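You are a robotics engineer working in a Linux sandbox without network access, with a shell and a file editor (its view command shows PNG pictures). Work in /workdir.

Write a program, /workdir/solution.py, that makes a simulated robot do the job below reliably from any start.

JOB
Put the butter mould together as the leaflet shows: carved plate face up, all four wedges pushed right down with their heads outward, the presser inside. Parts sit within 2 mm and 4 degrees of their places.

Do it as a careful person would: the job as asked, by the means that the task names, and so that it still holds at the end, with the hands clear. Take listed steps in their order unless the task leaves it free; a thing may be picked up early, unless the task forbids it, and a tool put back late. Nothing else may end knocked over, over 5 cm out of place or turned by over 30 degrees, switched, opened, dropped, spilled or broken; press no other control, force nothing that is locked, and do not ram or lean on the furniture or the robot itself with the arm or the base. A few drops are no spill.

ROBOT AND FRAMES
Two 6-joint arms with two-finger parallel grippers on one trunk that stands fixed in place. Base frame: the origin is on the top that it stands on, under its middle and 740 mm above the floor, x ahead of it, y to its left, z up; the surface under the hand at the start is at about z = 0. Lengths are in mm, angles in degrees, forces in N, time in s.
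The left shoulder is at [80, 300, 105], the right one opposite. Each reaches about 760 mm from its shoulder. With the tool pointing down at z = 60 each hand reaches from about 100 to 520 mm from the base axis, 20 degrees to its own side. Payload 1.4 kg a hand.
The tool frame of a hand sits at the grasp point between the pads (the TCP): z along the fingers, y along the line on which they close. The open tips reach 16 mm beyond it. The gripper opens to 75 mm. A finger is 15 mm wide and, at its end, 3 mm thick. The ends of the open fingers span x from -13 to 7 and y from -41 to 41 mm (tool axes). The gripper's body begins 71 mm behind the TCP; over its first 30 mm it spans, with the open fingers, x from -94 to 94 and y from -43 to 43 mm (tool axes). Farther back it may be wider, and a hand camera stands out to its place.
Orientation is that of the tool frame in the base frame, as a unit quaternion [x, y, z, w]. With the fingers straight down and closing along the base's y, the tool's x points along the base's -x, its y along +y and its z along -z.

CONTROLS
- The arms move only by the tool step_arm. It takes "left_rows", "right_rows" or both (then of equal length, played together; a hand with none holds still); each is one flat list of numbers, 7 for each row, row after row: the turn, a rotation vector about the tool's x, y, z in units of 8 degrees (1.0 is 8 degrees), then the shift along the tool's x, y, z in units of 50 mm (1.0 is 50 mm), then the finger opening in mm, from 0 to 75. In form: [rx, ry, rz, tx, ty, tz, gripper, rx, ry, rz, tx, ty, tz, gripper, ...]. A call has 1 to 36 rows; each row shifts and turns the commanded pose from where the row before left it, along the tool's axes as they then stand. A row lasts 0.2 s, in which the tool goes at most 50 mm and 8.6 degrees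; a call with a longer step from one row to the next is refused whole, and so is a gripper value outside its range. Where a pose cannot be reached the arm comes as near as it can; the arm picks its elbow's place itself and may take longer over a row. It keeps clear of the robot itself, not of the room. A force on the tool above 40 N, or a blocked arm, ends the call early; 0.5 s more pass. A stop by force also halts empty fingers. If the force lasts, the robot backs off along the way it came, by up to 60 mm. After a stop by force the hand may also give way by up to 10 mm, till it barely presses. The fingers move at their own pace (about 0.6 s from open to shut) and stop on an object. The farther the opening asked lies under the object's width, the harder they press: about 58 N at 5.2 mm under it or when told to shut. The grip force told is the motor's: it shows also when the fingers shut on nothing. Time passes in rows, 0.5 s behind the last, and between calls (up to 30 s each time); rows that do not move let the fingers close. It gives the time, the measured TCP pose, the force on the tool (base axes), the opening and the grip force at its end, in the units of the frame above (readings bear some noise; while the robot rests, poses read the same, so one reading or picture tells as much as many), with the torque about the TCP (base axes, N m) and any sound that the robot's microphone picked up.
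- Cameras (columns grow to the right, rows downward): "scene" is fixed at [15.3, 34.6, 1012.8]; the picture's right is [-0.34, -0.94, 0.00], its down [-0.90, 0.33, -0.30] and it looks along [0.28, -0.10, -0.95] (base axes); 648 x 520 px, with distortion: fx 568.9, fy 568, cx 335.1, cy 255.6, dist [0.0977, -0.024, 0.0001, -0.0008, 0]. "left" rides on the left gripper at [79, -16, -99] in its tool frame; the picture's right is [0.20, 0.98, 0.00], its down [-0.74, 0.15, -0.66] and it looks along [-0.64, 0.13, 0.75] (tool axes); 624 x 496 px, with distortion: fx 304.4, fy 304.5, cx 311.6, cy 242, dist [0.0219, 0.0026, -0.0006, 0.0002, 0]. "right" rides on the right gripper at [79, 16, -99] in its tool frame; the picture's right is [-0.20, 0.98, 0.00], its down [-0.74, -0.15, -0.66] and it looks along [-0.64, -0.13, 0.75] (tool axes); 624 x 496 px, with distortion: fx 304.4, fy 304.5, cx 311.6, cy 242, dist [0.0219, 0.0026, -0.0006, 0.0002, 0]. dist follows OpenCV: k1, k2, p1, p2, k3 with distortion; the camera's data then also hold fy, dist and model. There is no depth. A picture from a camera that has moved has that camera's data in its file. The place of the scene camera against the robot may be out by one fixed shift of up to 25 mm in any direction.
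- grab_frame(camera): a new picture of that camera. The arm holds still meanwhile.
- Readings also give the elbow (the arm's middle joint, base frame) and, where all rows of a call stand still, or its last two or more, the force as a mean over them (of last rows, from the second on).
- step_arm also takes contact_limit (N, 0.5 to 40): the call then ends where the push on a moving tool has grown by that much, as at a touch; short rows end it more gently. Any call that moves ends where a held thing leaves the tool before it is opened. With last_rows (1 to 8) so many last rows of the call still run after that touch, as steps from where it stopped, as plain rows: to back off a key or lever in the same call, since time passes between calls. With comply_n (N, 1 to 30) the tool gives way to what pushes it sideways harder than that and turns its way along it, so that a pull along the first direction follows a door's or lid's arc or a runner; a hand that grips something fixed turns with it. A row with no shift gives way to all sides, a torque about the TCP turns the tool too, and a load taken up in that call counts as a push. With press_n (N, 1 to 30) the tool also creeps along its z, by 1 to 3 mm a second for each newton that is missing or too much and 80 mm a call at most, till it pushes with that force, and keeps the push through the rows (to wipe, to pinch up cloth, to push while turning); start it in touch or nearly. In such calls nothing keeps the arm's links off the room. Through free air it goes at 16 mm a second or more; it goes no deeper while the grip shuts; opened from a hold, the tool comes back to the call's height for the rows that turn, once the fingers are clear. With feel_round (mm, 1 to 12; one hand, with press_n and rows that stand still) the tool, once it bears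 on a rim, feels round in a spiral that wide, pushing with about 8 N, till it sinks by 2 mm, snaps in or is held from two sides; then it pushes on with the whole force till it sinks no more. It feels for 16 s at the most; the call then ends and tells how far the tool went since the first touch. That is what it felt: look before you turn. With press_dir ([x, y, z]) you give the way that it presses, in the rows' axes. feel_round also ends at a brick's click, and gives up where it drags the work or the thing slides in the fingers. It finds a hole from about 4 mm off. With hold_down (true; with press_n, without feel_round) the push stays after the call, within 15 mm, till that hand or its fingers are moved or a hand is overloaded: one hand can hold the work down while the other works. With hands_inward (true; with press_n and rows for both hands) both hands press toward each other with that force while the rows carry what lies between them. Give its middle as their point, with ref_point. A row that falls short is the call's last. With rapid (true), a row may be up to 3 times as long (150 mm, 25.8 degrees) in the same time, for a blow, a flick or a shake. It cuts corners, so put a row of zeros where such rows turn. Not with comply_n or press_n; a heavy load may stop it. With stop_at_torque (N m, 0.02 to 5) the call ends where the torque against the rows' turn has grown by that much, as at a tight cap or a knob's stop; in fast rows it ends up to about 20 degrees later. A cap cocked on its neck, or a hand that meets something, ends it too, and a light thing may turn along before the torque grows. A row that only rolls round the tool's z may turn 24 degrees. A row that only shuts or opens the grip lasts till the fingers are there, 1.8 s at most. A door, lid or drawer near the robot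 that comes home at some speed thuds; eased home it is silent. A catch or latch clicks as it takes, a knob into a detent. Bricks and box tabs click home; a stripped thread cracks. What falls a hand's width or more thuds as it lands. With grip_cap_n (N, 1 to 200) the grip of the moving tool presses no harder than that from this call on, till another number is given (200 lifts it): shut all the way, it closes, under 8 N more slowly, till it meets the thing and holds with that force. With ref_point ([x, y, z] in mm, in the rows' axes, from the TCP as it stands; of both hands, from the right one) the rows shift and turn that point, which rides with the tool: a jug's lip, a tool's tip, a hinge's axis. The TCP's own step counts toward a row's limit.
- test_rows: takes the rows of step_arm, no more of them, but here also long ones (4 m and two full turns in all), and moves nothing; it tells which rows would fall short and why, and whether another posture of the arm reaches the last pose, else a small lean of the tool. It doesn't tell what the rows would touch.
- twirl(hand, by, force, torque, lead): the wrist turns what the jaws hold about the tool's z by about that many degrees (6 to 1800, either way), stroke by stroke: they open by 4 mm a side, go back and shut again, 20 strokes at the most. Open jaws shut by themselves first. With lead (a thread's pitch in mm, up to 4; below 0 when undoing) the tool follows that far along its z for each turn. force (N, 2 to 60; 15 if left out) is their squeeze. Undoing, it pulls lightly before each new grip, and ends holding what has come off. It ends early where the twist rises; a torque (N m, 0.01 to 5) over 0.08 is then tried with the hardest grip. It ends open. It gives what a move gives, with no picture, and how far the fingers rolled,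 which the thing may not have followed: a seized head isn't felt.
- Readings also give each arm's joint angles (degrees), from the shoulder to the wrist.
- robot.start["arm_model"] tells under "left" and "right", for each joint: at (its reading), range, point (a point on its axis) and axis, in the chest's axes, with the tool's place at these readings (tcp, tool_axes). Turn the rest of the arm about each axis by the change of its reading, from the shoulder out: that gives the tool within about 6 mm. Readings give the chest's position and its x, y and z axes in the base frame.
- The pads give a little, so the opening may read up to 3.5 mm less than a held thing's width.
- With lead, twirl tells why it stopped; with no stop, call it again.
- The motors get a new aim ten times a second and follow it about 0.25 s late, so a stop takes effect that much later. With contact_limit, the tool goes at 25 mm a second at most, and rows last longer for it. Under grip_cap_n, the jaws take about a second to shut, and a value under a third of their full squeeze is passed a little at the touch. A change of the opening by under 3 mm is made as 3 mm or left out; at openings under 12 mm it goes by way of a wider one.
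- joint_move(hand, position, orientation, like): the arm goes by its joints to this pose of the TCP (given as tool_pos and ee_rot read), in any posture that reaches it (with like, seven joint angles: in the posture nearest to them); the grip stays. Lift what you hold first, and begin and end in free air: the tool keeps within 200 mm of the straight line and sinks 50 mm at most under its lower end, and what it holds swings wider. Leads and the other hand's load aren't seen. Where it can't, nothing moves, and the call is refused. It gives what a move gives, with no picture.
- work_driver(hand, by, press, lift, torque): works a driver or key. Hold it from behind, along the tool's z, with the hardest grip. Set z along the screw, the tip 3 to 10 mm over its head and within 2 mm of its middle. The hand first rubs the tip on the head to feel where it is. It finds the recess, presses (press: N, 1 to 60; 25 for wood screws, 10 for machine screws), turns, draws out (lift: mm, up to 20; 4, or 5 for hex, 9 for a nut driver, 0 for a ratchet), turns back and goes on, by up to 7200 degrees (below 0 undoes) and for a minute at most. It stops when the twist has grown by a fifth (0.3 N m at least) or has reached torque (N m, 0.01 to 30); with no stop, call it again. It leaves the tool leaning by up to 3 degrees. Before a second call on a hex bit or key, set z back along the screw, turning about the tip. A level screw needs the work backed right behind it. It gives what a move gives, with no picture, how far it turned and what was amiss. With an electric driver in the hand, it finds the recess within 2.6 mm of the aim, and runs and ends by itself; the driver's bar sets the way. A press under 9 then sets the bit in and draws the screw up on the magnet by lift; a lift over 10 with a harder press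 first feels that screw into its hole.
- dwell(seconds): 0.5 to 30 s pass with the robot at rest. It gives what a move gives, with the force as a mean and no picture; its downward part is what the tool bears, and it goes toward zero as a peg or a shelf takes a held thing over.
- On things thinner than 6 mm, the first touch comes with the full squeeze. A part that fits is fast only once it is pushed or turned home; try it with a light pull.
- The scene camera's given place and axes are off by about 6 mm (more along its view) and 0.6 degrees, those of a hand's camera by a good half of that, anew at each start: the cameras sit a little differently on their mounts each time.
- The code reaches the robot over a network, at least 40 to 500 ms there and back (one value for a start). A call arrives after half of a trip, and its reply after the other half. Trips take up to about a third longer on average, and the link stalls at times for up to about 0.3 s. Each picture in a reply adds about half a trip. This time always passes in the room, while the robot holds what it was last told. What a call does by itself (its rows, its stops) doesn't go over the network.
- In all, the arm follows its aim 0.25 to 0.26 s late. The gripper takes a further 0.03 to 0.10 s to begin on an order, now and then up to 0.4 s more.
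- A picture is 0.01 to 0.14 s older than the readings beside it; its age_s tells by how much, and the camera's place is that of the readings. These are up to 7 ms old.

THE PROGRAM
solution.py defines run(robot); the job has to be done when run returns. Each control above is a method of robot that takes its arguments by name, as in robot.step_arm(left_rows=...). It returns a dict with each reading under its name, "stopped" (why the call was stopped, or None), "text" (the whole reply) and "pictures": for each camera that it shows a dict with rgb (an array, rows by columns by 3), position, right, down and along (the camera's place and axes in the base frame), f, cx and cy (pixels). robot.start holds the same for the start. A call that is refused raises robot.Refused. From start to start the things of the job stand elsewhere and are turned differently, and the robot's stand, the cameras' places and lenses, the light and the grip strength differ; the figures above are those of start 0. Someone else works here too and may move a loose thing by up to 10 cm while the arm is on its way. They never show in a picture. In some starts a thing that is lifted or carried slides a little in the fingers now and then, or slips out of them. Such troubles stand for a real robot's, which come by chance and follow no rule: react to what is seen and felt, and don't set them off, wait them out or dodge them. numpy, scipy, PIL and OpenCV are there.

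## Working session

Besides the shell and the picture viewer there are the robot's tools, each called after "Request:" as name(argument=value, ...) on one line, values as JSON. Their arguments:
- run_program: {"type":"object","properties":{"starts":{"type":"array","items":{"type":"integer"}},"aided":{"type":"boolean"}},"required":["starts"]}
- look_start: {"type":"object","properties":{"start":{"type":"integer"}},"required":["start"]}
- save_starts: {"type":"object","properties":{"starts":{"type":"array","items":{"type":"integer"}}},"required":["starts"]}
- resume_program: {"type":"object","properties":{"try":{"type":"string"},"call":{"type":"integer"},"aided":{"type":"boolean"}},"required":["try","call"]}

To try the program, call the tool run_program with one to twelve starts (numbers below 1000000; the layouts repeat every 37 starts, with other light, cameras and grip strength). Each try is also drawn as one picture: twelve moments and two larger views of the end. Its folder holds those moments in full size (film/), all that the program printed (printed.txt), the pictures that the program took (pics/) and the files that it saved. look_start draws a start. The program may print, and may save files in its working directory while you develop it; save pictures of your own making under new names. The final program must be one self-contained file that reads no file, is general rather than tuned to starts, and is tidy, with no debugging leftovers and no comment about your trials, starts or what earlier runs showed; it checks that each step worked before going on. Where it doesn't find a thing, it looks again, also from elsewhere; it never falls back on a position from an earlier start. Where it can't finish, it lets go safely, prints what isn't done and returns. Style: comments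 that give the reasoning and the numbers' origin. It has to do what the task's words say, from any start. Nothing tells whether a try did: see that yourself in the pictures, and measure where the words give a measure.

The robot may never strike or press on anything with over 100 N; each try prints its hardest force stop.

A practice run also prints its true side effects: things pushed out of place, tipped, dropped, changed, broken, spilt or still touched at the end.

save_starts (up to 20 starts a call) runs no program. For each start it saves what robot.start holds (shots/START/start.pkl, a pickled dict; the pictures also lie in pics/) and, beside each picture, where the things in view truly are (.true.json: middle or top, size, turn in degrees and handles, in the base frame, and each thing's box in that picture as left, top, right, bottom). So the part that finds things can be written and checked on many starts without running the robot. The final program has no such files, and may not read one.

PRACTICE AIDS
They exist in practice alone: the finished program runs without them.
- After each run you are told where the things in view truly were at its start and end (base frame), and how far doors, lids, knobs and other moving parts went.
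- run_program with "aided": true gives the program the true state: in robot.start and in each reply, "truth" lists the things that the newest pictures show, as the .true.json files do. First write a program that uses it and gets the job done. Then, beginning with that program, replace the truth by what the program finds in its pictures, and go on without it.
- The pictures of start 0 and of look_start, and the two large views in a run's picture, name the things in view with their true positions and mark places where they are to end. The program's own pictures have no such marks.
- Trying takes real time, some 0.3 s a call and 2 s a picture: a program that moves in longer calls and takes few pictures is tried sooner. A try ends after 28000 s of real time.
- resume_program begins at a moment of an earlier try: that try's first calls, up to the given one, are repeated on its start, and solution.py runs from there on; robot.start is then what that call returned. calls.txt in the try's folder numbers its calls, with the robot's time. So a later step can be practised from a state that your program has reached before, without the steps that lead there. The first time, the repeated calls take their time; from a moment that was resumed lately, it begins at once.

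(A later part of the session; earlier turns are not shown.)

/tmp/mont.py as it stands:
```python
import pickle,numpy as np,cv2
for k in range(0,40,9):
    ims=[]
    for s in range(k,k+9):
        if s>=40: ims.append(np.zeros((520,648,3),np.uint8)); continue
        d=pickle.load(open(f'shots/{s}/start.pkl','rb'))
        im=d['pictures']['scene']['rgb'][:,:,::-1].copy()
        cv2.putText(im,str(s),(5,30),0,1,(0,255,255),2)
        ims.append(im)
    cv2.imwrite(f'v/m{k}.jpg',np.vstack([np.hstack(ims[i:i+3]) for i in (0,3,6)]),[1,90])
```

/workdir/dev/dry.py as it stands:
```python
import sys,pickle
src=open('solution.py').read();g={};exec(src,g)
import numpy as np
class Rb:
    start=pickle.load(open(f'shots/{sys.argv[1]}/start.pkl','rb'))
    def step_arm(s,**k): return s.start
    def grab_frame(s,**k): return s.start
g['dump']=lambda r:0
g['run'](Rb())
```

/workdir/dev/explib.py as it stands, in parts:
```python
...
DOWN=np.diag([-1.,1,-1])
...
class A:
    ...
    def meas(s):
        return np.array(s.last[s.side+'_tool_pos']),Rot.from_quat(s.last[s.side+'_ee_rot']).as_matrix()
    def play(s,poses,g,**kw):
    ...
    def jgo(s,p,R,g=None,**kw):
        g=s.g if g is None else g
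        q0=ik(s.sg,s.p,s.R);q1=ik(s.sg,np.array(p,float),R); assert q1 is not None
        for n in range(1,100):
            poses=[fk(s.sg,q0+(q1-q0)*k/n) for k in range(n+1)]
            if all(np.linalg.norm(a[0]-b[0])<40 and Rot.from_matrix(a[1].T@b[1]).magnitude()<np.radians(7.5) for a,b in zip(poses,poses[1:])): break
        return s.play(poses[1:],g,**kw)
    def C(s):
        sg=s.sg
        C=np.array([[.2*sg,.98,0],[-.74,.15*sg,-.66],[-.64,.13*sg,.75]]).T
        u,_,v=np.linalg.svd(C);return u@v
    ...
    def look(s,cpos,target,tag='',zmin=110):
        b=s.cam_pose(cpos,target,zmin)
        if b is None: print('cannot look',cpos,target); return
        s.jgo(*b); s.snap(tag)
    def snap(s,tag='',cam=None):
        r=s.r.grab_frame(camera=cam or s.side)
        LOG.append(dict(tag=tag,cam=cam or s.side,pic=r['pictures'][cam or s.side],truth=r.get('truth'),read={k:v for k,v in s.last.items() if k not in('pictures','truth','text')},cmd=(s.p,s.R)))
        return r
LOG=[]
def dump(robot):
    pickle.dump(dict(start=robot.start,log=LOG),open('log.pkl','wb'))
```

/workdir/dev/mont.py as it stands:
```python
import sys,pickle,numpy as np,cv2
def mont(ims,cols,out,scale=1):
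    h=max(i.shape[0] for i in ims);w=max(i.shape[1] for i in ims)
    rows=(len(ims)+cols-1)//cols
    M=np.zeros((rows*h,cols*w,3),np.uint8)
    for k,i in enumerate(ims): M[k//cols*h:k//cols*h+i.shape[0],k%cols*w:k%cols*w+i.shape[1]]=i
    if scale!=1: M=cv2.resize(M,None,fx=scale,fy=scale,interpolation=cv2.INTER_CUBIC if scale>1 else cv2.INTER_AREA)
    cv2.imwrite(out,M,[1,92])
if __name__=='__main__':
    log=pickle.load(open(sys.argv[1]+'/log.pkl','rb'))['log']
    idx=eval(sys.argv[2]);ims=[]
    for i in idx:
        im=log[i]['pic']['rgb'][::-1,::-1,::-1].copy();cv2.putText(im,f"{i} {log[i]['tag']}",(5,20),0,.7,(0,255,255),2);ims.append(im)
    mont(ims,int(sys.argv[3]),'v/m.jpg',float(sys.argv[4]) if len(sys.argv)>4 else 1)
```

View /workdir/v/m.jpg

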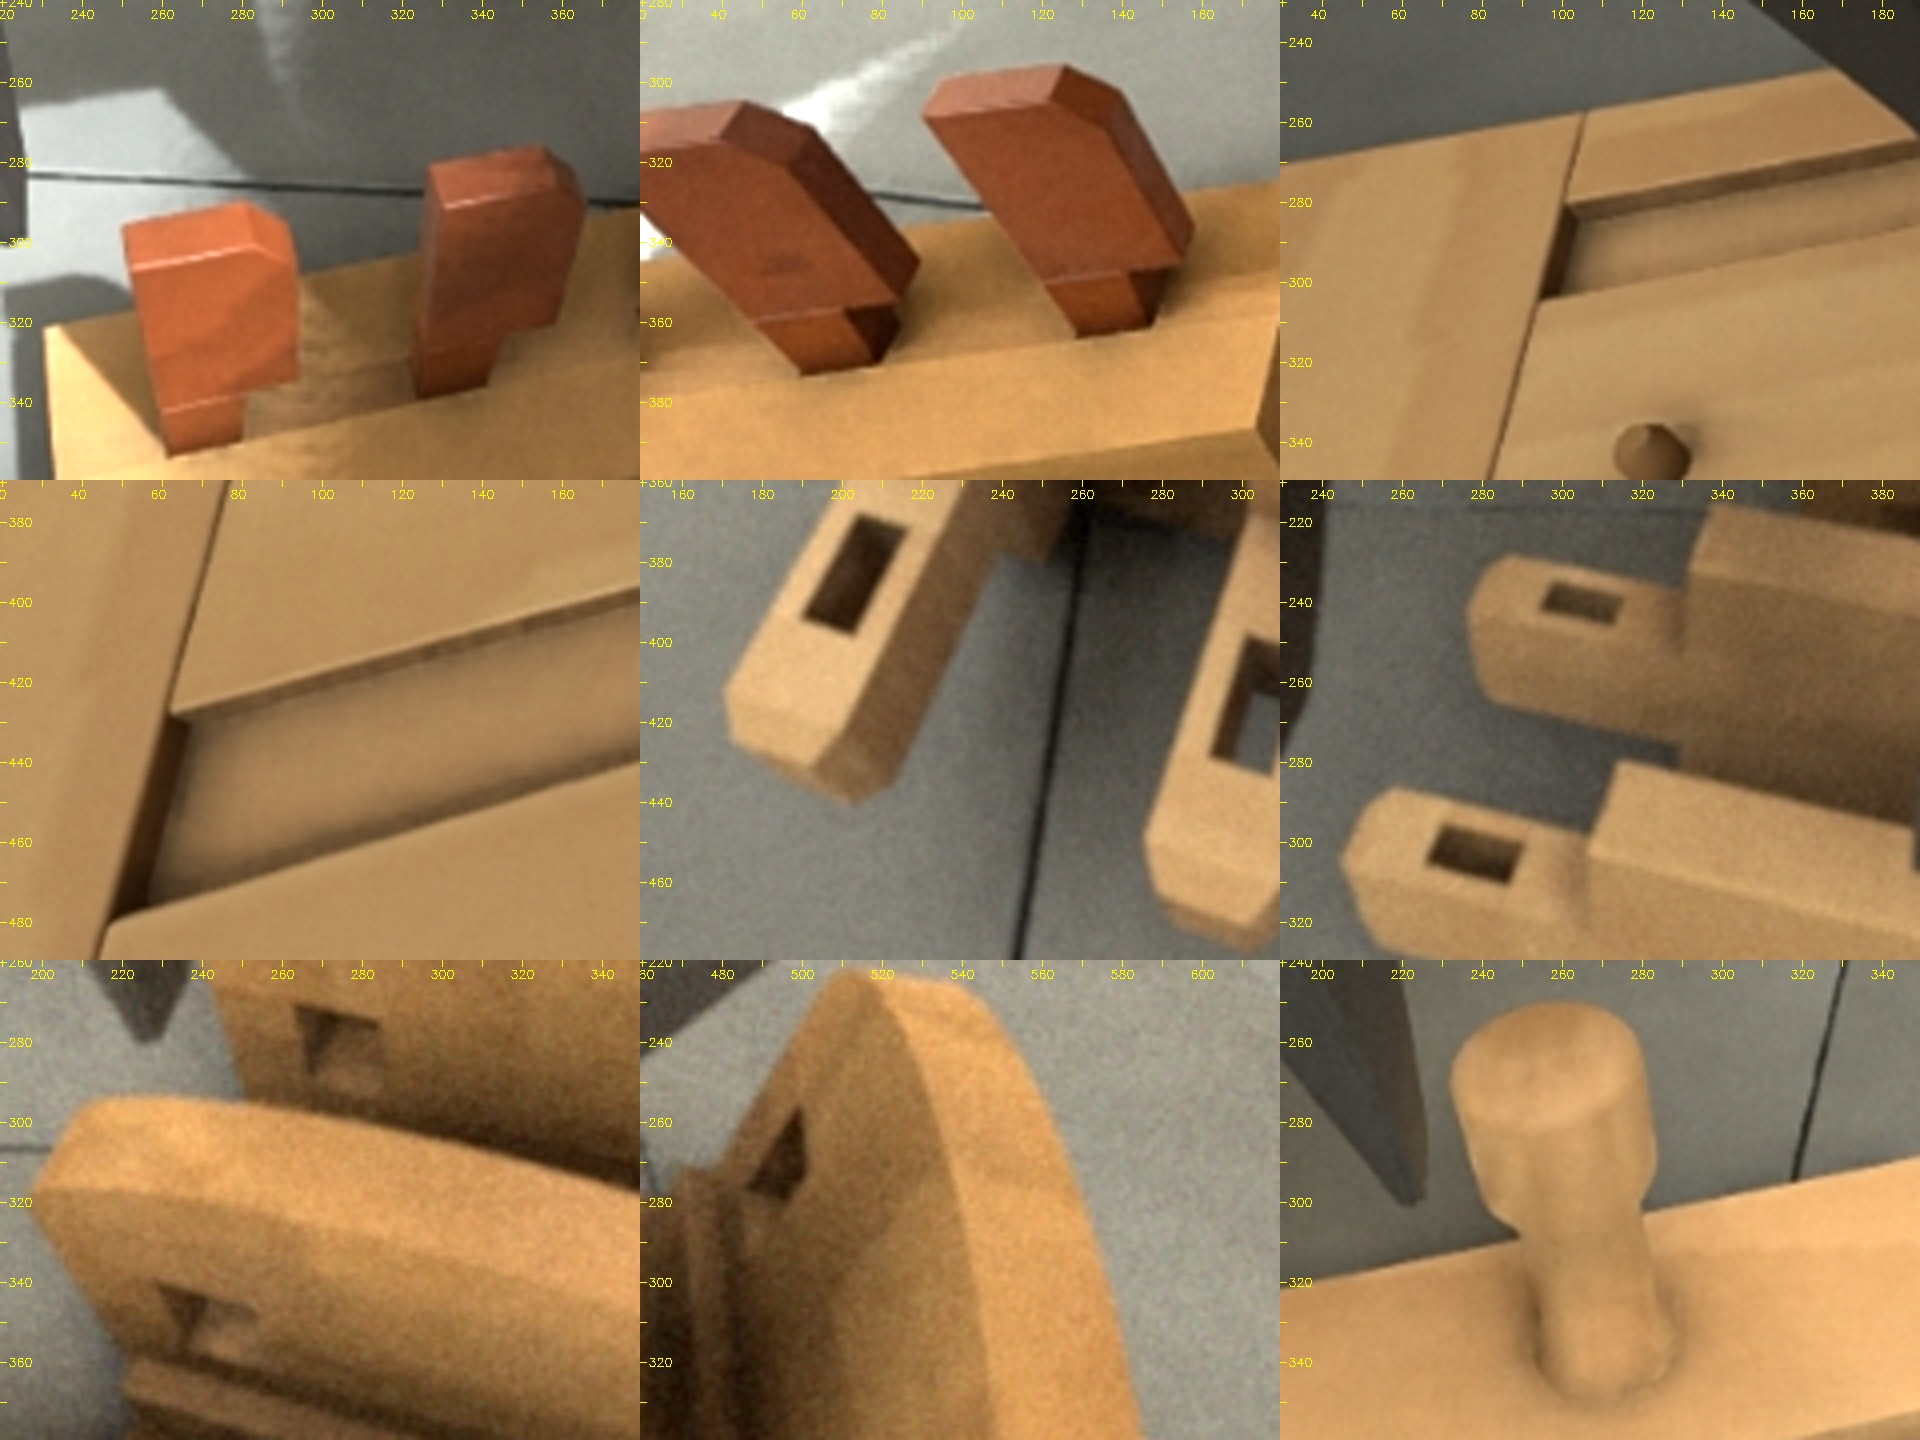

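```bash
mkdir -p /workdir/dev/src; cd /workdir; cat > dev/src/10_geometry.py <<'E'
import itertools

import cv2
import numpy as np
from scipy.spatial import ConvexHull
from scipy.spatial.transform import Rotation

# ---------------------------------------------------------------------------
# Poses: 4 x 4 matrices; lengths in mm, angles in degrees
# ---------------------------------------------------------------------------


def shift(x=0.0, y=0.0, z=0.0):
    T = np.eye(4)
    T[:3, 3] = x, y, z
    return T


def turn(axis, angle):
    """A turn about the x, y or z axis (axis 0, 1 or 2)."""
    c, s = np.cos(np.radians(angle)), np.sin(np.radians(angle))
    i, j = (axis + 1) % 3, (axis + 2) % 3
    T = np.eye(4)
    T[i, i], T[i, j], T[j, i], T[j, j] = c, -s, s, c
    return T


def rx(angle):
    return turn(0, angle)


def ry(angle):
    return turn(1, angle)


def rz(angle):
    return turn(2, angle)


def inv(T):
    out = np.eye(4)
    out[:3, :3] = T[:3, :3].T
    out[:3, 3] = -T[:3, :3].T @ T[:3, 3]
    return out


def apply(T, points):
    return np.asarray(points, float) @ T[:3, :3].T + T[:3, 3]


def pose_of(vector):
    """The pose for [shift x, y, z, rotation vector x, y, z]."""
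    T = shift(*vector[:3])
    T[:3, :3] = cv2.Rodrigues(np.radians(np.array(vector[3:], float)))[0]
    return T


def vector_of(T):
    return np.r_[T[:3, 3], Rotation.from_matrix(T[:3, :3]).as_rotvec(degrees=True)]


def yaw_of(T):
    return np.degrees(np.arctan2(T[1, 0], T[0, 0]))


def norm(v):
    return float(np.linalg.norm(v))


def unit(v):
    return v / (np.linalg.norm(v, axis=-1, keepdims=True) + 1e-12)


# ---------------------------------------------------------------------------
# Solids: unions of convex pieces, with sample points along their edges
# ---------------------------------------------------------------------------


def box(x0, x1, y0, y1, z0, z1):
    return np.array(list(itertools.product((x0, x1), (y0, y1), (z0, z1))), float)


def prism(outline_xz, y0, y1):
    return np.array([(x, y, z) for x, z in outline_xz for y in (y0, y1)], float)


def lathe(profile_rz, x=0.0, sides=20):
    angles = np.arange(sides) * 2 * np.pi / sides
    return np.array([(x + r * np.cos(a), r * np.sin(a), z) for r, z in profile_rz for a in angles])


class Solid:
    """A shape that can be drawn into a picture and tested for collisions.

    marks are lines drawn on a face that looks up, such as the rim of a hole.
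    """

    def __init__(self, pieces, marks=(), step=3.0, edges=True):
        self.pieces = pieces
        self.corners = np.vstack(pieces)
        self.middle = (self.corners.min(0) + self.corners.max(0)) / 2
        self.radius = np.linalg.norm(self.corners - self.middle, axis=1).max()
        hulls = [ConvexHull(piece) for piece in pieces]
        self.planes = [np.unique(hull.equations.round(5), axis=0) for hull in hulls]
        if edges:
            self._sample_edges(hulls, marks, step)

    def depth(self, points):
        """Distance from the surface (a lower bound near corners); negative inside."""
        return np.min([(points @ p[:, :3].T + p[:, 3]).max(-1) for p in self.planes], axis=0)

    def first_hit(self, eye, rays, grow=0.0):
        """The least t > 0 at which eye + t * ray enters the solid, else infinity."""
        first = np.full(len(rays), np.inf)
        along = rays @ (self.middle - eye)
        reach = (self.middle - eye) @ (self.middle - eye) - (self.radius + 2 * grow + 1) ** 2
        near = np.flatnonzero(along * np.abs(along) >= reach * (rays * rays).sum(1)) if reach > 0 \
            else np.arange(len(rays))
        if len(near):
            for planes in self.planes:
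                rate = planes[:, :3] @ rays[near].T
                rate[np.abs(rate) < 1e-9] = 1e-9
                t = (grow - planes[:, :3] @ eye - planes[:, 3])[:, None] / rate
                enter = np.where(rate < 0, t, 0).max(0)
                leave = np.where(rate > 0, t, np.inf).min(0)
                first[near] = np.minimum(first[near], np.where(enter < leave, enter, np.inf))
        return first

    def _sample_edges(self, hulls, marks, step):
        ends, share, offset = [], [], 0
        for piece, hull in zip(self.pieces, hulls):
            for i, neighbours in enumerate(hull.neighbors):
                for k, j in enumerate(neighbours):
                    if j > i and hull.equations[i, :3] @ hull.equations[j, :3] < 0.9999:
                        a, b = np.delete(hull.simplices[i], k)
                        count = max(1, round(norm(piece[a] - piece[b]) / step))
                        ends += [(offset + a, offset + b)] * count
                        share += list((np.arange(count) + 0.5) / count)
            offset += len(piece)
        ends, share = np.array(ends), np.array(share)[:, None]
        a, b = self.corners[ends[:, 0]], self.corners[ends[:, 1]]
        points, tangents = a + (b - a) * share, unit(b - a)
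        # A small ring round each point shows the faces that meet there in the
        # whole solid; where pieces merely join, half of the ring is inside.
        u = unit(np.cross(tangents, [0.3, 0.5, 0.81]))
        v = np.cross(tangents, u)

        def spoke(angle):
            return np.cos(angle)[..., None] * u + np.sin(angle)[..., None] * v

        count = 120
        inside = np.array([self.depth(points + 0.1 * spoke(np.array(k * 2 * np.pi / count))) < 1e-3
                           for k in range(count)])
        begins, stops = inside & ~np.roll(inside, 1, 0), ~inside & np.roll(inside, 1, 0)
        bend = 180 - inside.sum(0) * 360 / count
        keep = (begins.sum(0) == 1) & (np.abs(bend) > 5)
        _, first = np.unique(points.round(1), axis=0, return_index=True)
        keep &= np.isin(np.arange(len(points)), first)
        face_a = spoke((begins.argmax(0) - 0.5) * 2 * np.pi / count - np.pi / 2)
        face_b = spoke((stops.argmax(0) - 0.5) * 2 * np.pi / count + np.pi / 2)
        self.source = ends[keep], share[keep]
        columns = [points[keep], tangents[keep], face_a[keep], face_b[keep], bend[keep]]
        for line in marks:
            line = np.array(line, float)
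            up = np.tile([0.0, 0.0, 1.0], (len(line) - 1, 1))
            more = [(line[1:] + line[:-1]) / 2, unit(line[1:] - line[:-1]), up, up, np.full(len(up), -90.0)]
            columns = [np.concatenate(pair) for pair in zip(columns, more)]
        self.points, self.tangents, self.face_a, self.face_b, self.bend = columns
E
cat > dev/params.py <<'E'
PAR=dict(
 bh=16.,gl=71.,gi=28.5,go=45.,gz=10.,px=55.,pr=3.5,ph=20.,
 hx=55.,hr=4.5,
 sl=70.,t0=28.,t1=52.,tc=3.,tx=106.,s0=83.,s1=98.,sw=4.,tw=7.5,
 e1=60.,m0=21.,m1=47.,mi=28.5,mo=45.,e2=67.,e3=74.,
 wh=40.,wb=12.,wt=8.,wc=5.,wd=5.,
 kh=12.,k0=9.,k1=12.,ka=50.,kb=58.,k2=12.,
 r0=8.,ri=8.,ro=14.,
)
def shapes(p):
    g=type('P',(),p)
    def circle(x,r,z): return [(x+r*np.cos(a),r*np.sin(a),z) for a in np.linspace(0,2*np.pi,13)]
    S={}
    S['board']=[box(-135,135,-62,62,0,g.gz),box(-135,-g.gl,-62,62,g.gz,g.bh),box(g.gl,135,-62,62,g.gz,g.bh),box(-g.gl,g.gl,-g.gi,g.gi,g.gz,g.bh),
        box(-g.gl,g.gl,g.go,62,g.gz,g.bh),box(-g.gl,g.gl,-62,-g.go,g.gz,g.bh)]+[lathe([(g.pr,g.bh),(g.pr,g.ph),(1,24)],s*g.px,12) for s in(-1,1)],()
    S['plate']=[box(-69,69,-28,28,0,11)],[circle(s*g.hx,g.hr,11) for s in(-1,1)]
    P=[box(-g.sl,g.sl,-7.5,7.5,0,70)]
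    for s in(-1,1):
        P+=[box(s*g.sl,s*g.s0,-g.tw,g.tw,g.t0,g.t1),box(s*g.s0,s*g.s1,g.sw,g.tw,g.t0,g.t1),box(s*g.s0,s*g.s1,-g.tw,-g.sw,g.t0,g.t1),
            np.vstack([box(s*g.s1,s*g.tx,-g.tw,g.tw,g.t0,g.t1),box(s*109.9,s*110,g.tc-g.tw,g.tw-g.tc,g.t0+g.tc,g.t1-g.tc)[4:]])]
    S['side']=P,()
    arch=[(x,g.e1+(76-g.e1)*f) for x,f in [(-60,0),(-45,(g.e2-g.e1)/(76-g.e1)),(-22,(g.e3-g.e1)/(76-g.e1)),(0,1),(22,(g.e3-g.e1)/(76-g.e1)),(45,(g.e2-g.e1)/(76-g.e1)),(60,0)]]
    S['end']=[box(-60,60,-7,7,0,g.m0),box(-60,-g.mo,-7,7,g.m0,g.m1),box(g.mo,60,-7,7,g.m0,g.m1),box(-g.mi,g.mi,-7,7,g.m0,g.m1),prism(arch+[(-60,g.m1),(60,g.m1)],-7,7)],()
    S['wedge']=[prism([(0,0),(g.wt,0),(g.wb,g.wh),(0,g.wh)],-3.5,3.5),prism([(0,g.wh),(20,g.wh),(20,74-g.wd),(20-g.wc,74),(0,74)],-3.5,3.5)],()
    S['presser']=[box(-69,69,-28,28,0,g.kh),lathe([(g.k0,g.kh),(g.k0,g.ka)]),lathe([(g.k0,g.ka),(g.k1,g.kb),(g.k2,84)])],()
    S['block']=[box(-80,80,-22,22,0,30)],()
    S['rack']=[box(-95,95,-55,55,0,g.r0)]+[box(c+s*g.ri,c+s*g.ro,-55,55,g.r0,20) for c in(-78,-26,26,78) for s in(-1,1)],()
    return S
E
cat > dev/base.py <<'E'
import pickle,sys,time,glob,json
exec(open('/workdir/dev/src/10_geometry.py').read())
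np.set_printoptions(suppress=True,precision=2,linewidth=170)
sys.path.insert(0,'/workdir/dev')
from mont import mont
def truth_pose(t):
    n=t['name'];c=t['centre'];T=shift(c[0],c[1],t['foot_top_z'][0])@rz(t['yaw'])
    k={'mould board':'board','carved plate':'plate','mould side':'side','arched mould end':'end','wedge':'wedge','butter presser':'presser','wedge block':'block','drying rack':'rack','butter mould leaflet':'leaflet'}[n]
    if k=='end': T=T@rz(90)
    if k=='wedge': T=T@shift(-10)
    return k,T
LAY=pickle.load(open('/workdir/dev/layouts.pkl','rb'))
E
cat > /tmp/t.py <<'E'
exec(open('dev/base.py').read());exec(open('dev/params.py').read())
t=time.time();SO={k:Solid(*v) for k,v in shapes(PAR).items()};print(time.time()-t,{k:len(s.points) for k,s in SO.items()})
log=pickle.load(open('runs/005_start0/log.pkl','rb'))['log']
bodies=[truth_pose(t) for t in LAY[0] if 'leaf' not in t['name']]
ims=[]
for i in [0,1,9,11,18,19,24,28,31]:
    p=log[i]['pic'];C=np.eye(4);C[:3]=np.array([p['right'],p['down'],p['along'],p['position']]).T
    im=p['rgb'][:,:,::-1].copy()
    for k,T in bodies:
        P=apply(T,SO[k].points);vis=np.ones(len(P),bool)
        for k2,T2 in bodies:
            e=apply(inv(T2),C[:3,3]);vis&=SO[k2].first_hit(e,apply(inv(T2),P)-e,-.05)>1
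        Pc=apply(inv(C),P[vis]);Pc=Pc[Pc[:,2]>30]
        if len(Pc):
          uv=cv2.projectPoints(Pc,np.zeros(3),np.zeros(3),np.array([[p['f'],0,p['cx']],[0,p['fy'],p['cy']],[0,0,1]]),np.array(p['dist']))[0][:,0]
          for u,v in uv:
            if 0<=u<623 and 0<=v<495: im[round(v),round(u)]=(0,255,0)
    ims.append(im[::-1,::-1])
mont(ims,3,'v/m.jpg')
E
python3 /tmp/t.py
```

```text
0.4416801929473877 {'board': 1118, 'plate': 300, 'side': 616, 'end': 441, 'wedge': 134, 'presser': 856, 'block': 312, 'rack': 1724}
```

View /workdir/v/m.jpg

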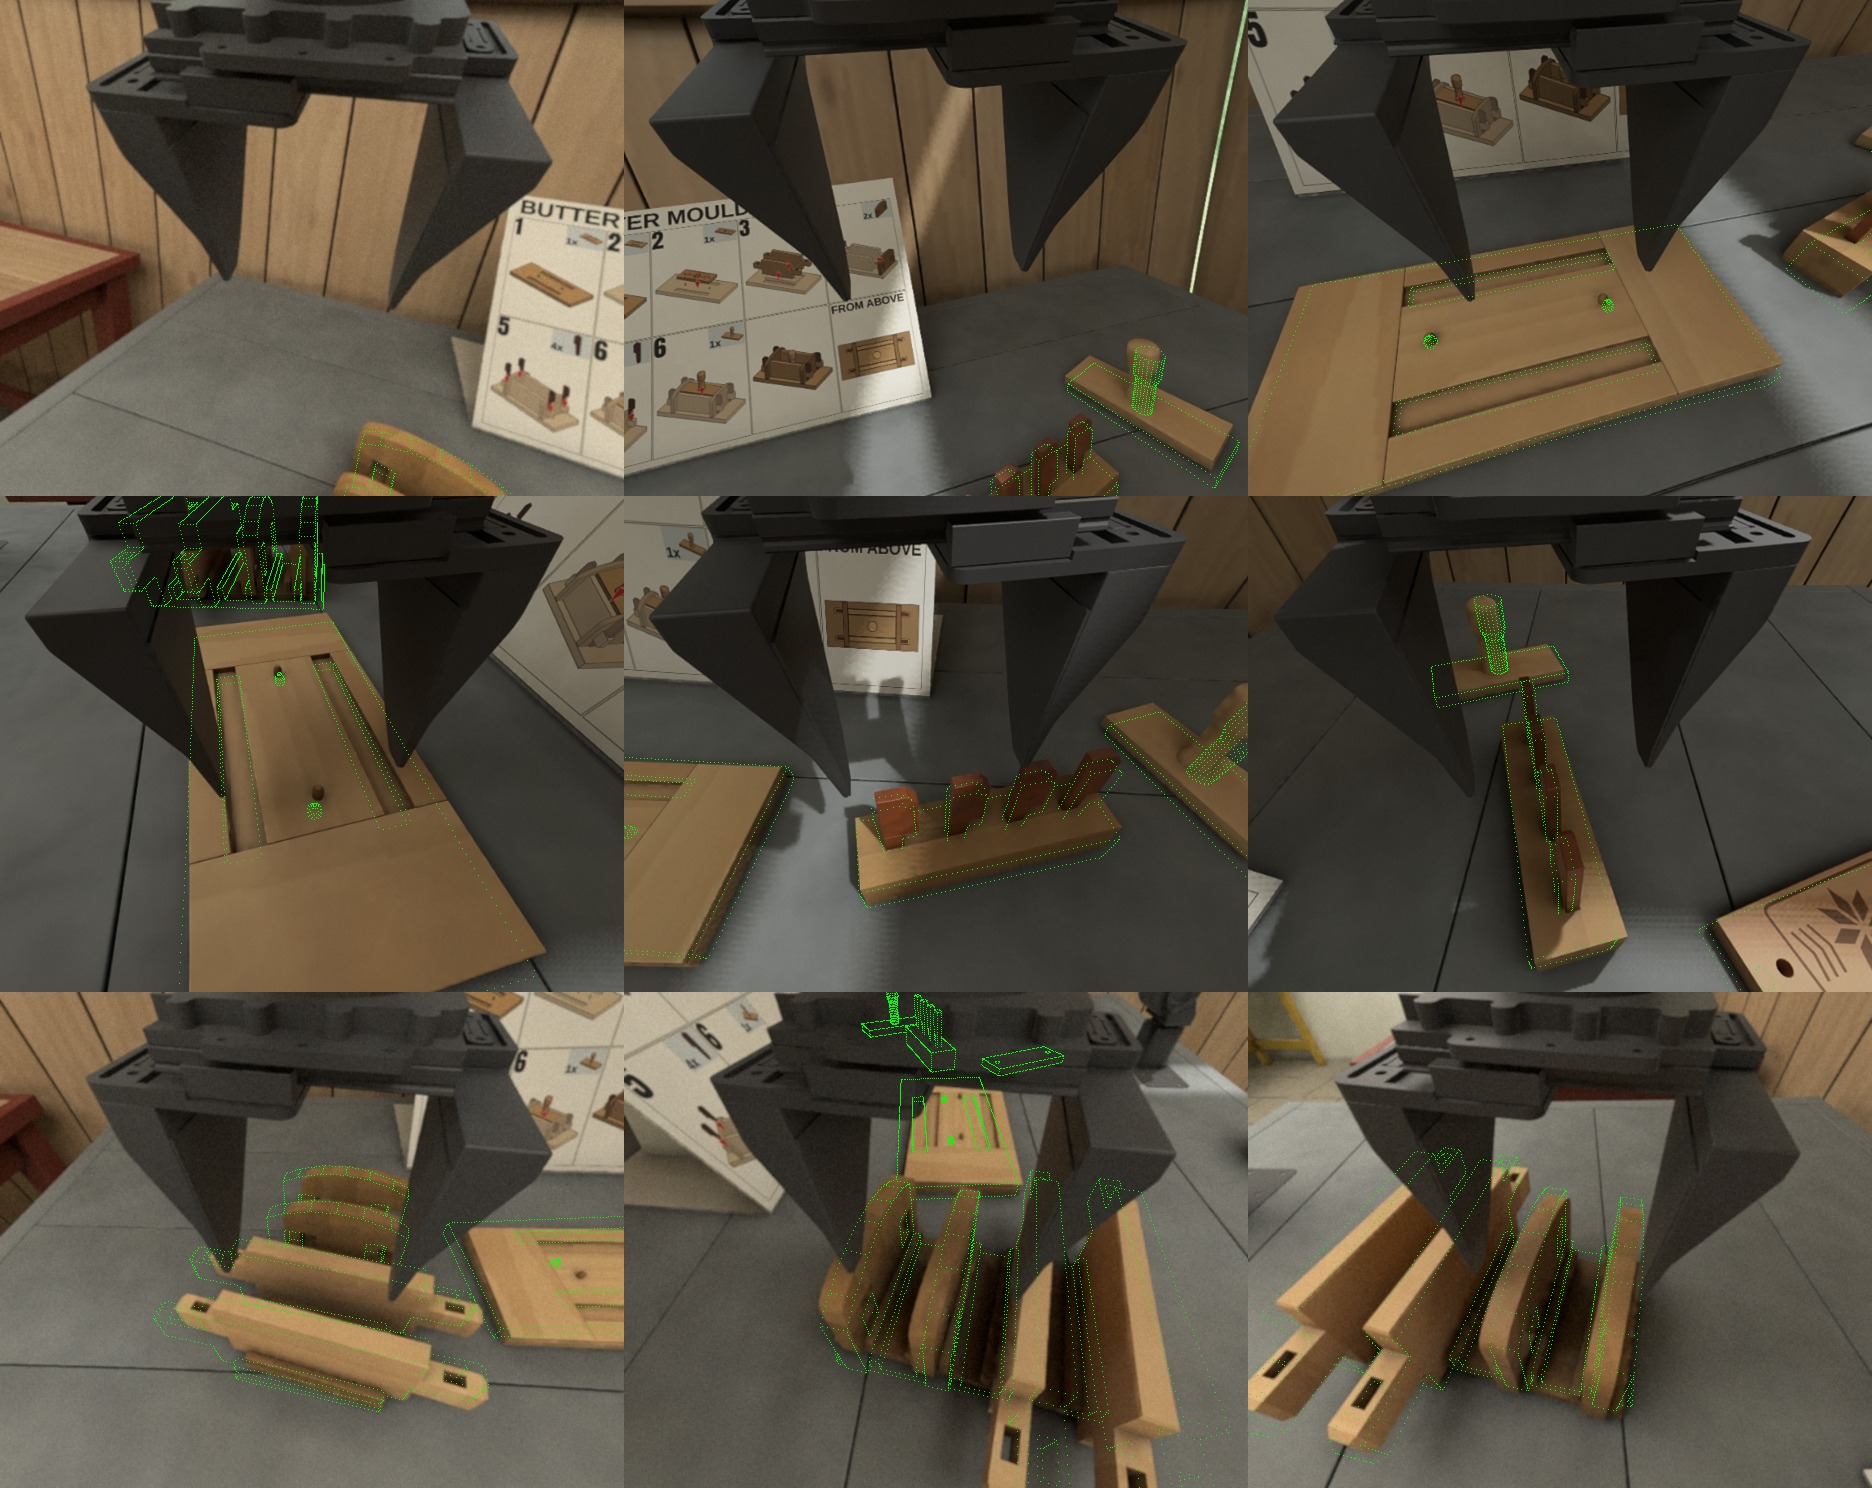

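```bash
cd /workdir; cat dev/explib.py > solution.py; cat >> solution.py <<'E'
def run(robot):
    L=A(robot,'left');R=A(robot,'right')
    L.jgo([380,300,260],ry(-30)@DOWN)
    R.jgo([380,-300,260],ry(-30)@DOWN)
    def at(H,p,yaw,tag,pitch=0,roll=0):
        try: H.jgo(p,rz(yaw)@ry(-pitch)@rz(roll)@DOWN); H.snap(tag)
        except AssertionError: print('no',p,yaw)
    def openings(H):
        for g in (56,30,15,0,75):
            H.play([(H.p,H.R)]*5,g); H.snap('gap%d'%g)
    at(R,[520,-110,150],0,'gap75',30); openings(R)
    R.jgo([380,-300,260],ry(-30)@DOWN)
    at(L,[520,-30,170],0,'gap75',40); openings(L)
    L.jgo([380,300,260],ry(-30)@DOWN)
    # right hand seen by the left camera
    for yaw in (0,-90,90,45):
        R.jgo([300,-80,130],rz(yaw)@DOWN)
        L.look([300,200,260.],[300,-80,170],'other',110)
        LOG[-1]['other']=R.meas()
    L.jgo([380,300,260],ry(-30)@DOWN)
    R.jgo([300,-300,200],ry(-15)@DOWN)
    at(R,[320,-370,60],17,'wedges')
    at(R,[345,-370,60],17,'wedges',15)
    at(R,[300,-370,130],17,'wedges',0)
    at(R,[400,-470,130],-40,'presser',10)
    at(R,[410,-490,60],-40,'presser',10)
    at(R,[400,-470,130],-40,'presser',10)
    R.jgo([380,-300,260],ry(-30)@DOWN)
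    at(L,[220,260,140],-14,'rack')
    at(L,[230,255,50],-14,'rack',0)
    at(L,[240,320,45],-14,'rack',10)
    at(L,[240,170,45],-14,'rack',10)
    at(L,[220,260,140],-14,'rack')
    at(L,[380,400,140],-104,'rack')
    at(L,[380,380,50],-104,'rack')
    at(L,[460,320,50],-110,'rack')
    at(L,[460,320,130],-110,'rack',-10)
    L.jgo([380,300,260],ry(-30)@DOWN)
    dump(robot)
E
python3 dev/dry.py 0 2>&1| grep -v cmd
```

```text
no [520, -30, 170] 0
Traceback (most recent call last):
  File "/workdir/dev/dry.py", line 9, in <module>
    g['run'](Rb())
    ~~~~~~~~^^^^^^
  File "<string>", line 102, in run
  File "<string>", line 54, in jgo
AssertionError
```

Request:
run_program(starts=[0])

```text
start 0: the program crashed; ended at 37 s after 29 calls; force stops 0; side effects: none; picture: runs/006_start0/film.png
truly, at the start (base frame, mm): mould board middle [394.0, -61.0, 12.0], turned -89.0 degrees; carved plate middle [241.0, -296.0, 6.0], turned -157.0 degrees; mould side middle [305.0, 231.0, 43.0], turned -104.0 degrees; arched mould end middle [406.0, 205.0, 46.0], turned -14.0 degrees; wedge middle [396.0, -298.0, 43.0], turned -73.0 degrees; wedge middle [407.0, -335.0, 43.0], turned -73.0 degrees; mould side middle [356.0, 218.0, 43.0], turned -104.0 degrees; arched mould end middle [457.0, 192.0, 46.0], turned -14.0 degrees; wedge middle [418.0, -371.0, 43.0], turned -73.0 degrees; wedge middle [429.0, -408.0, 43.0], turned -73.0 degrees; butter presser middle [484.0, -521.0, 42.0], turned -156.0 degrees; wedge block middle [411.0, -350.0, 15.0], turned -73.0 degrees; drying rack middle [381.0, 212.0, 10.0], turned -14.0 degrees; butter mould leaflet middle [670.0, -96.0, 133.0], turned -92.0 degrees
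truly, at the end (base frame, mm): mould board middle [394.0, -61.0, 12.0], turned -89.0 degrees; carved plate middle [241.0, -296.0, 6.0], turned -157.0 degrees; mould side middle [305.0, 231.0, 43.0], turned -104.0 degrees; arched mould end middle [406.0, 205.0, 46.0], turned -14.0 degrees; wedge middle [396.0, -298.0, 43.0], turned -73.0 degrees; wedge middle [407.0, -335.0, 43.0], turned -73.0 degrees; mould side middle [356.0, 218.0, 43.0], turned -104.0 degrees; arched mould end middle [457.0, 192.0, 46.0], turned -14.0 degrees; wedge middle [418.0, -371.0, 43.0], turned -73.0 degrees; wedge middle [429.0, -408.0, 43.0], turned -73.0 degrees; butter presser middle [484.0, -521.0, 42.0], turned -156.0 degrees; drying rack middle [381.0, 212.0, 10.0], turned -14.0 degrees; wedge block middle [411.0, -350.0, 15.0], turned -73.0 degrees; butter mould leaflet middle [670.0, -96.0, 133.0], turned -92.0 degrees
left cmd [380. 300. 260.] err [ 0.6 -1.3 -0.7] [0.22 0.2  0.06] F [1.8, -0.3, 2.4] gap 74.9 t 1.8 None []
right cmd [ 380. -300.  260.] err [ 0.7  2.9 -2.3] [0.02 0.68 0.36] F [0.8, 1.0, 0.7] gap 74.9 t 3.5 None []
right cmd [ 520. -110.  150.] err [-1.6 -1.5  1.7] [-0.22  0.45 -0.06] F [-3.2, -1.5, -1.7] gap 74.9 t 5.8 None []
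right cmd [ 520. -110.  150.] err [-0.1 -1.2  1.8] [-0.22  0.09 -0.06] F [-1.2, -1.5, -0.7] gap 56.0 t 7.9 None []
right cmd [ 520. -110.  150.] err [ 0.4 -1.5  2.2] [-0.19  0.09 -0.17] F [-0.9, 0.1, -0.3] gap 30.1 t 10.0 None []
right cmd [ 520. -110.  150.] err [ 0.7 -0.8  3.1] [-0.08 -0.02 -0.14] F [-0.6, 0.1, -0.2] gap 15.0 t 12.1 None []
right cmd [ 520. -110.  150.] err [ 1.2 -0.7  2.9] [ 0.03 -0.13 -0.11] F [0.6, 0.0, 0.2] gap 0.0 t 14.2 None []
right cmd [ 520. -110.  150.] err [ 1.3 -0.8  1.5] [-0.08 -0.13 -0.14] F [-0.9, -0.7, -0.6] gap 74.9 t 16.4 None []
right cmd [ 380. -300.  260.] err [ 2.2  2.  -1.2] [-0.27 -0.38 -0.31] F [1.3, 0.6, 1.6] gap 74.9 t 18.9 None []
no [520, -30, 170] 0
left cmd [380. 300. 260.] err [ 0.5 -1.3 -0.8] [0.22 0.2  0.06] F [0.6, -0.1, 0.9] gap 56.0 t 20.8 None []
left cmd [380. 300. 260.] err [ 0.1 -1.5 -0.9] [0.22 0.34 0.06] F [-0.1, 0.3, -1.0] gap 30.1 t 22.9 None []
left cmd [380. 300. 260.] err [ 0.3 -1.5 -0.7] [0.22 0.2  0.06] F [-0.3, -0.4, -0.4] gap 15.0 t 25.0 None []
left cmd [380. 300. 260.] err [ 0.1 -1.6 -0.6] [0.22 0.2  0.06] F [-1.0, -0.4, -0.5] gap 0.0 t 27.1 None []
left cmd [380. 300. 260.] err [ 0.4 -1.2 -0.1] [0.11 0.09 0.03] F [0.3, 0.4, -0.6] gap 74.9 t 29.4 None []
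left cmd [380. 300. 260.] err [ 0.4 -1.2  0. ] [0.11 0.09 0.03] F [0.0, -0.3, -0.1] gap 74.9 t 30.5 None []
right cmd [300. -80. 130.] err [ 0.2 -0.2  0.7] [ 0.23 -0.23  0.23] F [-1.5, -1.2, -1.1] gap 74.9 t 32.7 None []
left cmd [302.4  79.6 217.5] err [2.  1.1 0.6] [0.35 0.42 0.48] F [0.0, -0.1, 1.8] gap 74.9 t 36.6 None []
Traceback (most recent call last):
  File "solution.py", line 102, in run
    R.jgo([300,-80,130],rz(yaw)@DOWN)
    ~~~~~^^^^^^^^^^^^^^^^^^^^^^^^^^^^
  File "solution.py", line 54, in jgo
    q0=ik(s.sg,s.p,s.R);q1=ik(s.sg,np.array(p,float),R); assert q1 is not None
                                                                ^^^^^^^^^^^^^^
AssertionError
```

```bash
cd /workdir; sed -i 's/for yaw in (0,-90,90,45):/for yaw in (0,-60,90,130):/; s/at(L,\[520,-30,170\],0,.gap75.,40)/at(L,[520,0,170],-10,"gap75",42)/' solution.py; python3 dev/dry.py 0 2>&1| grep -v cmd
```

```text
(no output)
```

Request:
run_program(starts=[0], aided=true)

```text
start 0: the program ran to its end; ended at 95 s after 74 calls; force stops 0; side effects: none; picture: runs/007_start0/film.png
truly, at the start (base frame, mm): mould board middle [394.0, -61.0, 12.0], turned -89.0 degrees; carved plate middle [241.0, -296.0, 6.0], turned -157.0 degrees; mould side middle [305.0, 231.0, 43.0], turned -104.0 degrees; arched mould end middle [406.0, 205.0, 46.0], turned -14.0 degrees; wedge middle [396.0, -298.0, 43.0], turned -73.0 degrees; wedge middle [407.0, -335.0, 43.0], turned -73.0 degrees; mould side middle [356.0, 218.0, 43.0], turned -104.0 degrees; arched mould end middle [457.0, 192.0, 46.0], turned -14.0 degrees; wedge middle [418.0, -371.0, 43.0], turned -73.0 degrees; wedge middle [429.0, -408.0, 43.0], turned -73.0 degrees; butter presser middle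 [484.0, -521.0, 42.0], turned -156.0 degrees; wedge block middle [411.0, -350.0, 15.0], turned -73.0 degrees; drying rack middle [381.0, 212.0, 10.0], turned -14.0 degrees; butter mould leaflet middle [670.0, -96.0, 133.0], turned -92.0 degrees
truly, at the end (base frame, mm): mould board middle [394.0, -61.0, 12.0], turned -89.0 degrees; carved plate middle [241.0, -296.0, 6.0], turned -157.0 degrees; mould side middle [305.0, 231.0, 43.0], turned -104.0 degrees; arched mould end middle [406.0, 205.0, 46.0], turned -14.0 degrees; wedge middle [396.0, -298.0, 43.0], turned -73.0 degrees; wedge middle [407.0, -335.0, 43.0], turned -73.0 degrees; mould side middle [356.0, 218.0, 43.0], turned -104.0 degrees; arched mould end middle [457.0, 192.0, 46.0], turned -14.0 degrees; wedge middle [418.0, -371.0, 43.0], turned -73.0 degrees; wedge middle [429.0, -408.0, 43.0], turned -73.0 degrees; butter presser middle [484.0, -521.0, 42.0], turned -156.0 degrees; wedge block middle [411.0, -350.0, 15.0], turned -73.0 degrees; drying rack middle [381.0, 212.0, 10.0], turned -14.0 degrees; butter mould leaflet middle [670.0, -96.0, 133.0], turned -92.0 degrees
] [ 0.16 -0.32 -0.65] F [-1.8, -1.3, 0.1] gap 74.9 t 50.3 None []
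left cmd [302.4  79.6 217.5] err [1.  2.  0.1] [0.32 0.2  0.33] F [0.7, -0.6, 1.0] gap 74.9 t 51.1 None []
right cmd [300. -80. 130.] err [ 1.   0.3 -0.9] [-0.16  0.2  -0.57] F [1.7, 1.6, 1.3] gap 74.9 t 53.2 None []
left cmd [302.4  79.6 217.5] err [ 1.  2. -0.] [0.32 0.2  0.33] F [1.1, -0.7, 0.2] gap 74.9 t 54.1 None []
left cmd [380. 300. 260.] err [-0.2 -2.1  0.4] [ 0.04 -0.16 -0.58] F [1.0, 0.9, 1.2] gap 74.9 t 58.3 None []
right cmd [ 300. -300.  200.] err [ 0.8  0.3 -1.6] [-0.24  0.3   0.08] F [-0.3, 0.8, 0.8] gap 74.9 t 62.6 None []
right cmd [ 320. -370.   60.] err [-0.5  2.2  3.4] [-0.16 -0.49 -0.2 ] F [0.8, 0.8, 0.4] gap 74.9 t 64.2 None []
right cmd [ 345. -370.   60.] err [-0.2  1.5  0.7] [-0.2   0.58 -0.32] F [1.2, -1.1, -1.0] gap 74.9 t 65.8 None []
right cmd [ 300. -370.  130.] err [-1.2  0.  -0.1] [ 0.26 -0.19 -0.32] F [0.6, 0.3, 0.3] gap 74.9 t 67.3 None []
right cmd [ 400. -470.  130.] err [-3.1  3.8 -1.4] [-0.11  0.16  0.2 ] F [-0.9, 0.1, -0.6] gap 74.9 t 69.8 None []
right cmd [ 410. -490.   60.] err [0.6 0.9 3.5] [-0.45 -0.21 -0.16] F [1.2, -0.7, 1.1] gap 74.9 t 71.1 None []
right cmd [ 400. -470.  130.] err [-1.5  0.7 -0.8] [-0.01  0.36 -0.06] F [-0.3, 0.4, -1.4] gap 74.9 t 72.5 None []
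right cmd [ 380. -300.  260.] err [ 1.7 -1.9  1. ] [ 0.04 -0.38 -0.58] F [2.1, -0.2, 2.2] gap 74.9 t 74.6 None []
left cmd [220. 260. 140.] err [ 2.6  1.4 -0.5] [-0.14 -0.21  0.56] F [0.3, -0.3, 0.8] gap 74.9 t 76.4 None []
left cmd [230. 255.  50.] err [1.4 1.7 3.2] [-0.04 -0.34  0.11] F [-0.3, -0.6, 0.0] gap 74.9 t 78.0 None []
left cmd [240. 320.  45.] err [1.6 1.6 0.8] [0.18 0.04 0.18] F [1.9, -0.1, 0.3] gap 74.9 t 79.2 None []
left cmd [240. 170.  45.] err [-1.9  2.3  1.7] [-0.02  0.29  0.16] F [0.8, 0.2, -0.1] gap 74.9 t 81.1 None []
left cmd [220. 260. 140.] err [0.5 1.2 0.2] [ 0.26  0.2  -0.01] F [-1.7, 0.3, -1.3] gap 74.9 t 82.9 None []
left cmd [380. 400. 140.] err [-1.2 -0.7  0.3] [ 0.32 -0.04  0.19] F [-0.8, -1.3, -0.8] gap 74.9 t 86.3 None []
left cmd [380. 380.  50.] err [2.7 2.  4.2] [ 0.28 -0.36  0.03] F [-0.2, 0.6, 1.0] gap 74.9 t 87.8 None []
left cmd [460. 320.  50.] err [-0.2  0.5  1.1] [ 0.1  -0.35  0.05] F [0.9, 0.6, 0.1] gap 74.9 t 89.5 None []
left cmd [460. 320. 130.] err [ 0.2  2.1 -5. ] [-0.26  0.57  0.1 ] F [-2.8, 0.2, -2.1] gap 74.9 t 91.1 None []
left cmd [380. 300. 260.] err [ 0.9  0.6 -3.5] [ 0.42  0.93 -0.24] F [-0.7, -0.8, -1.7] gap 74.9 t 95.2 None []
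```

```bash
cd /workdir; python3 dev/mont.py runs/007_start0 "[0,2,4,6,8,10,12,13,14]" 3 1.05; cp v/m.jpg v/m1.jpg; python3 dev/mont.py runs/007_start0 "[16,17,20,23,24,25,28,29,30]" 3 1.0
```

```text
(no output)
```

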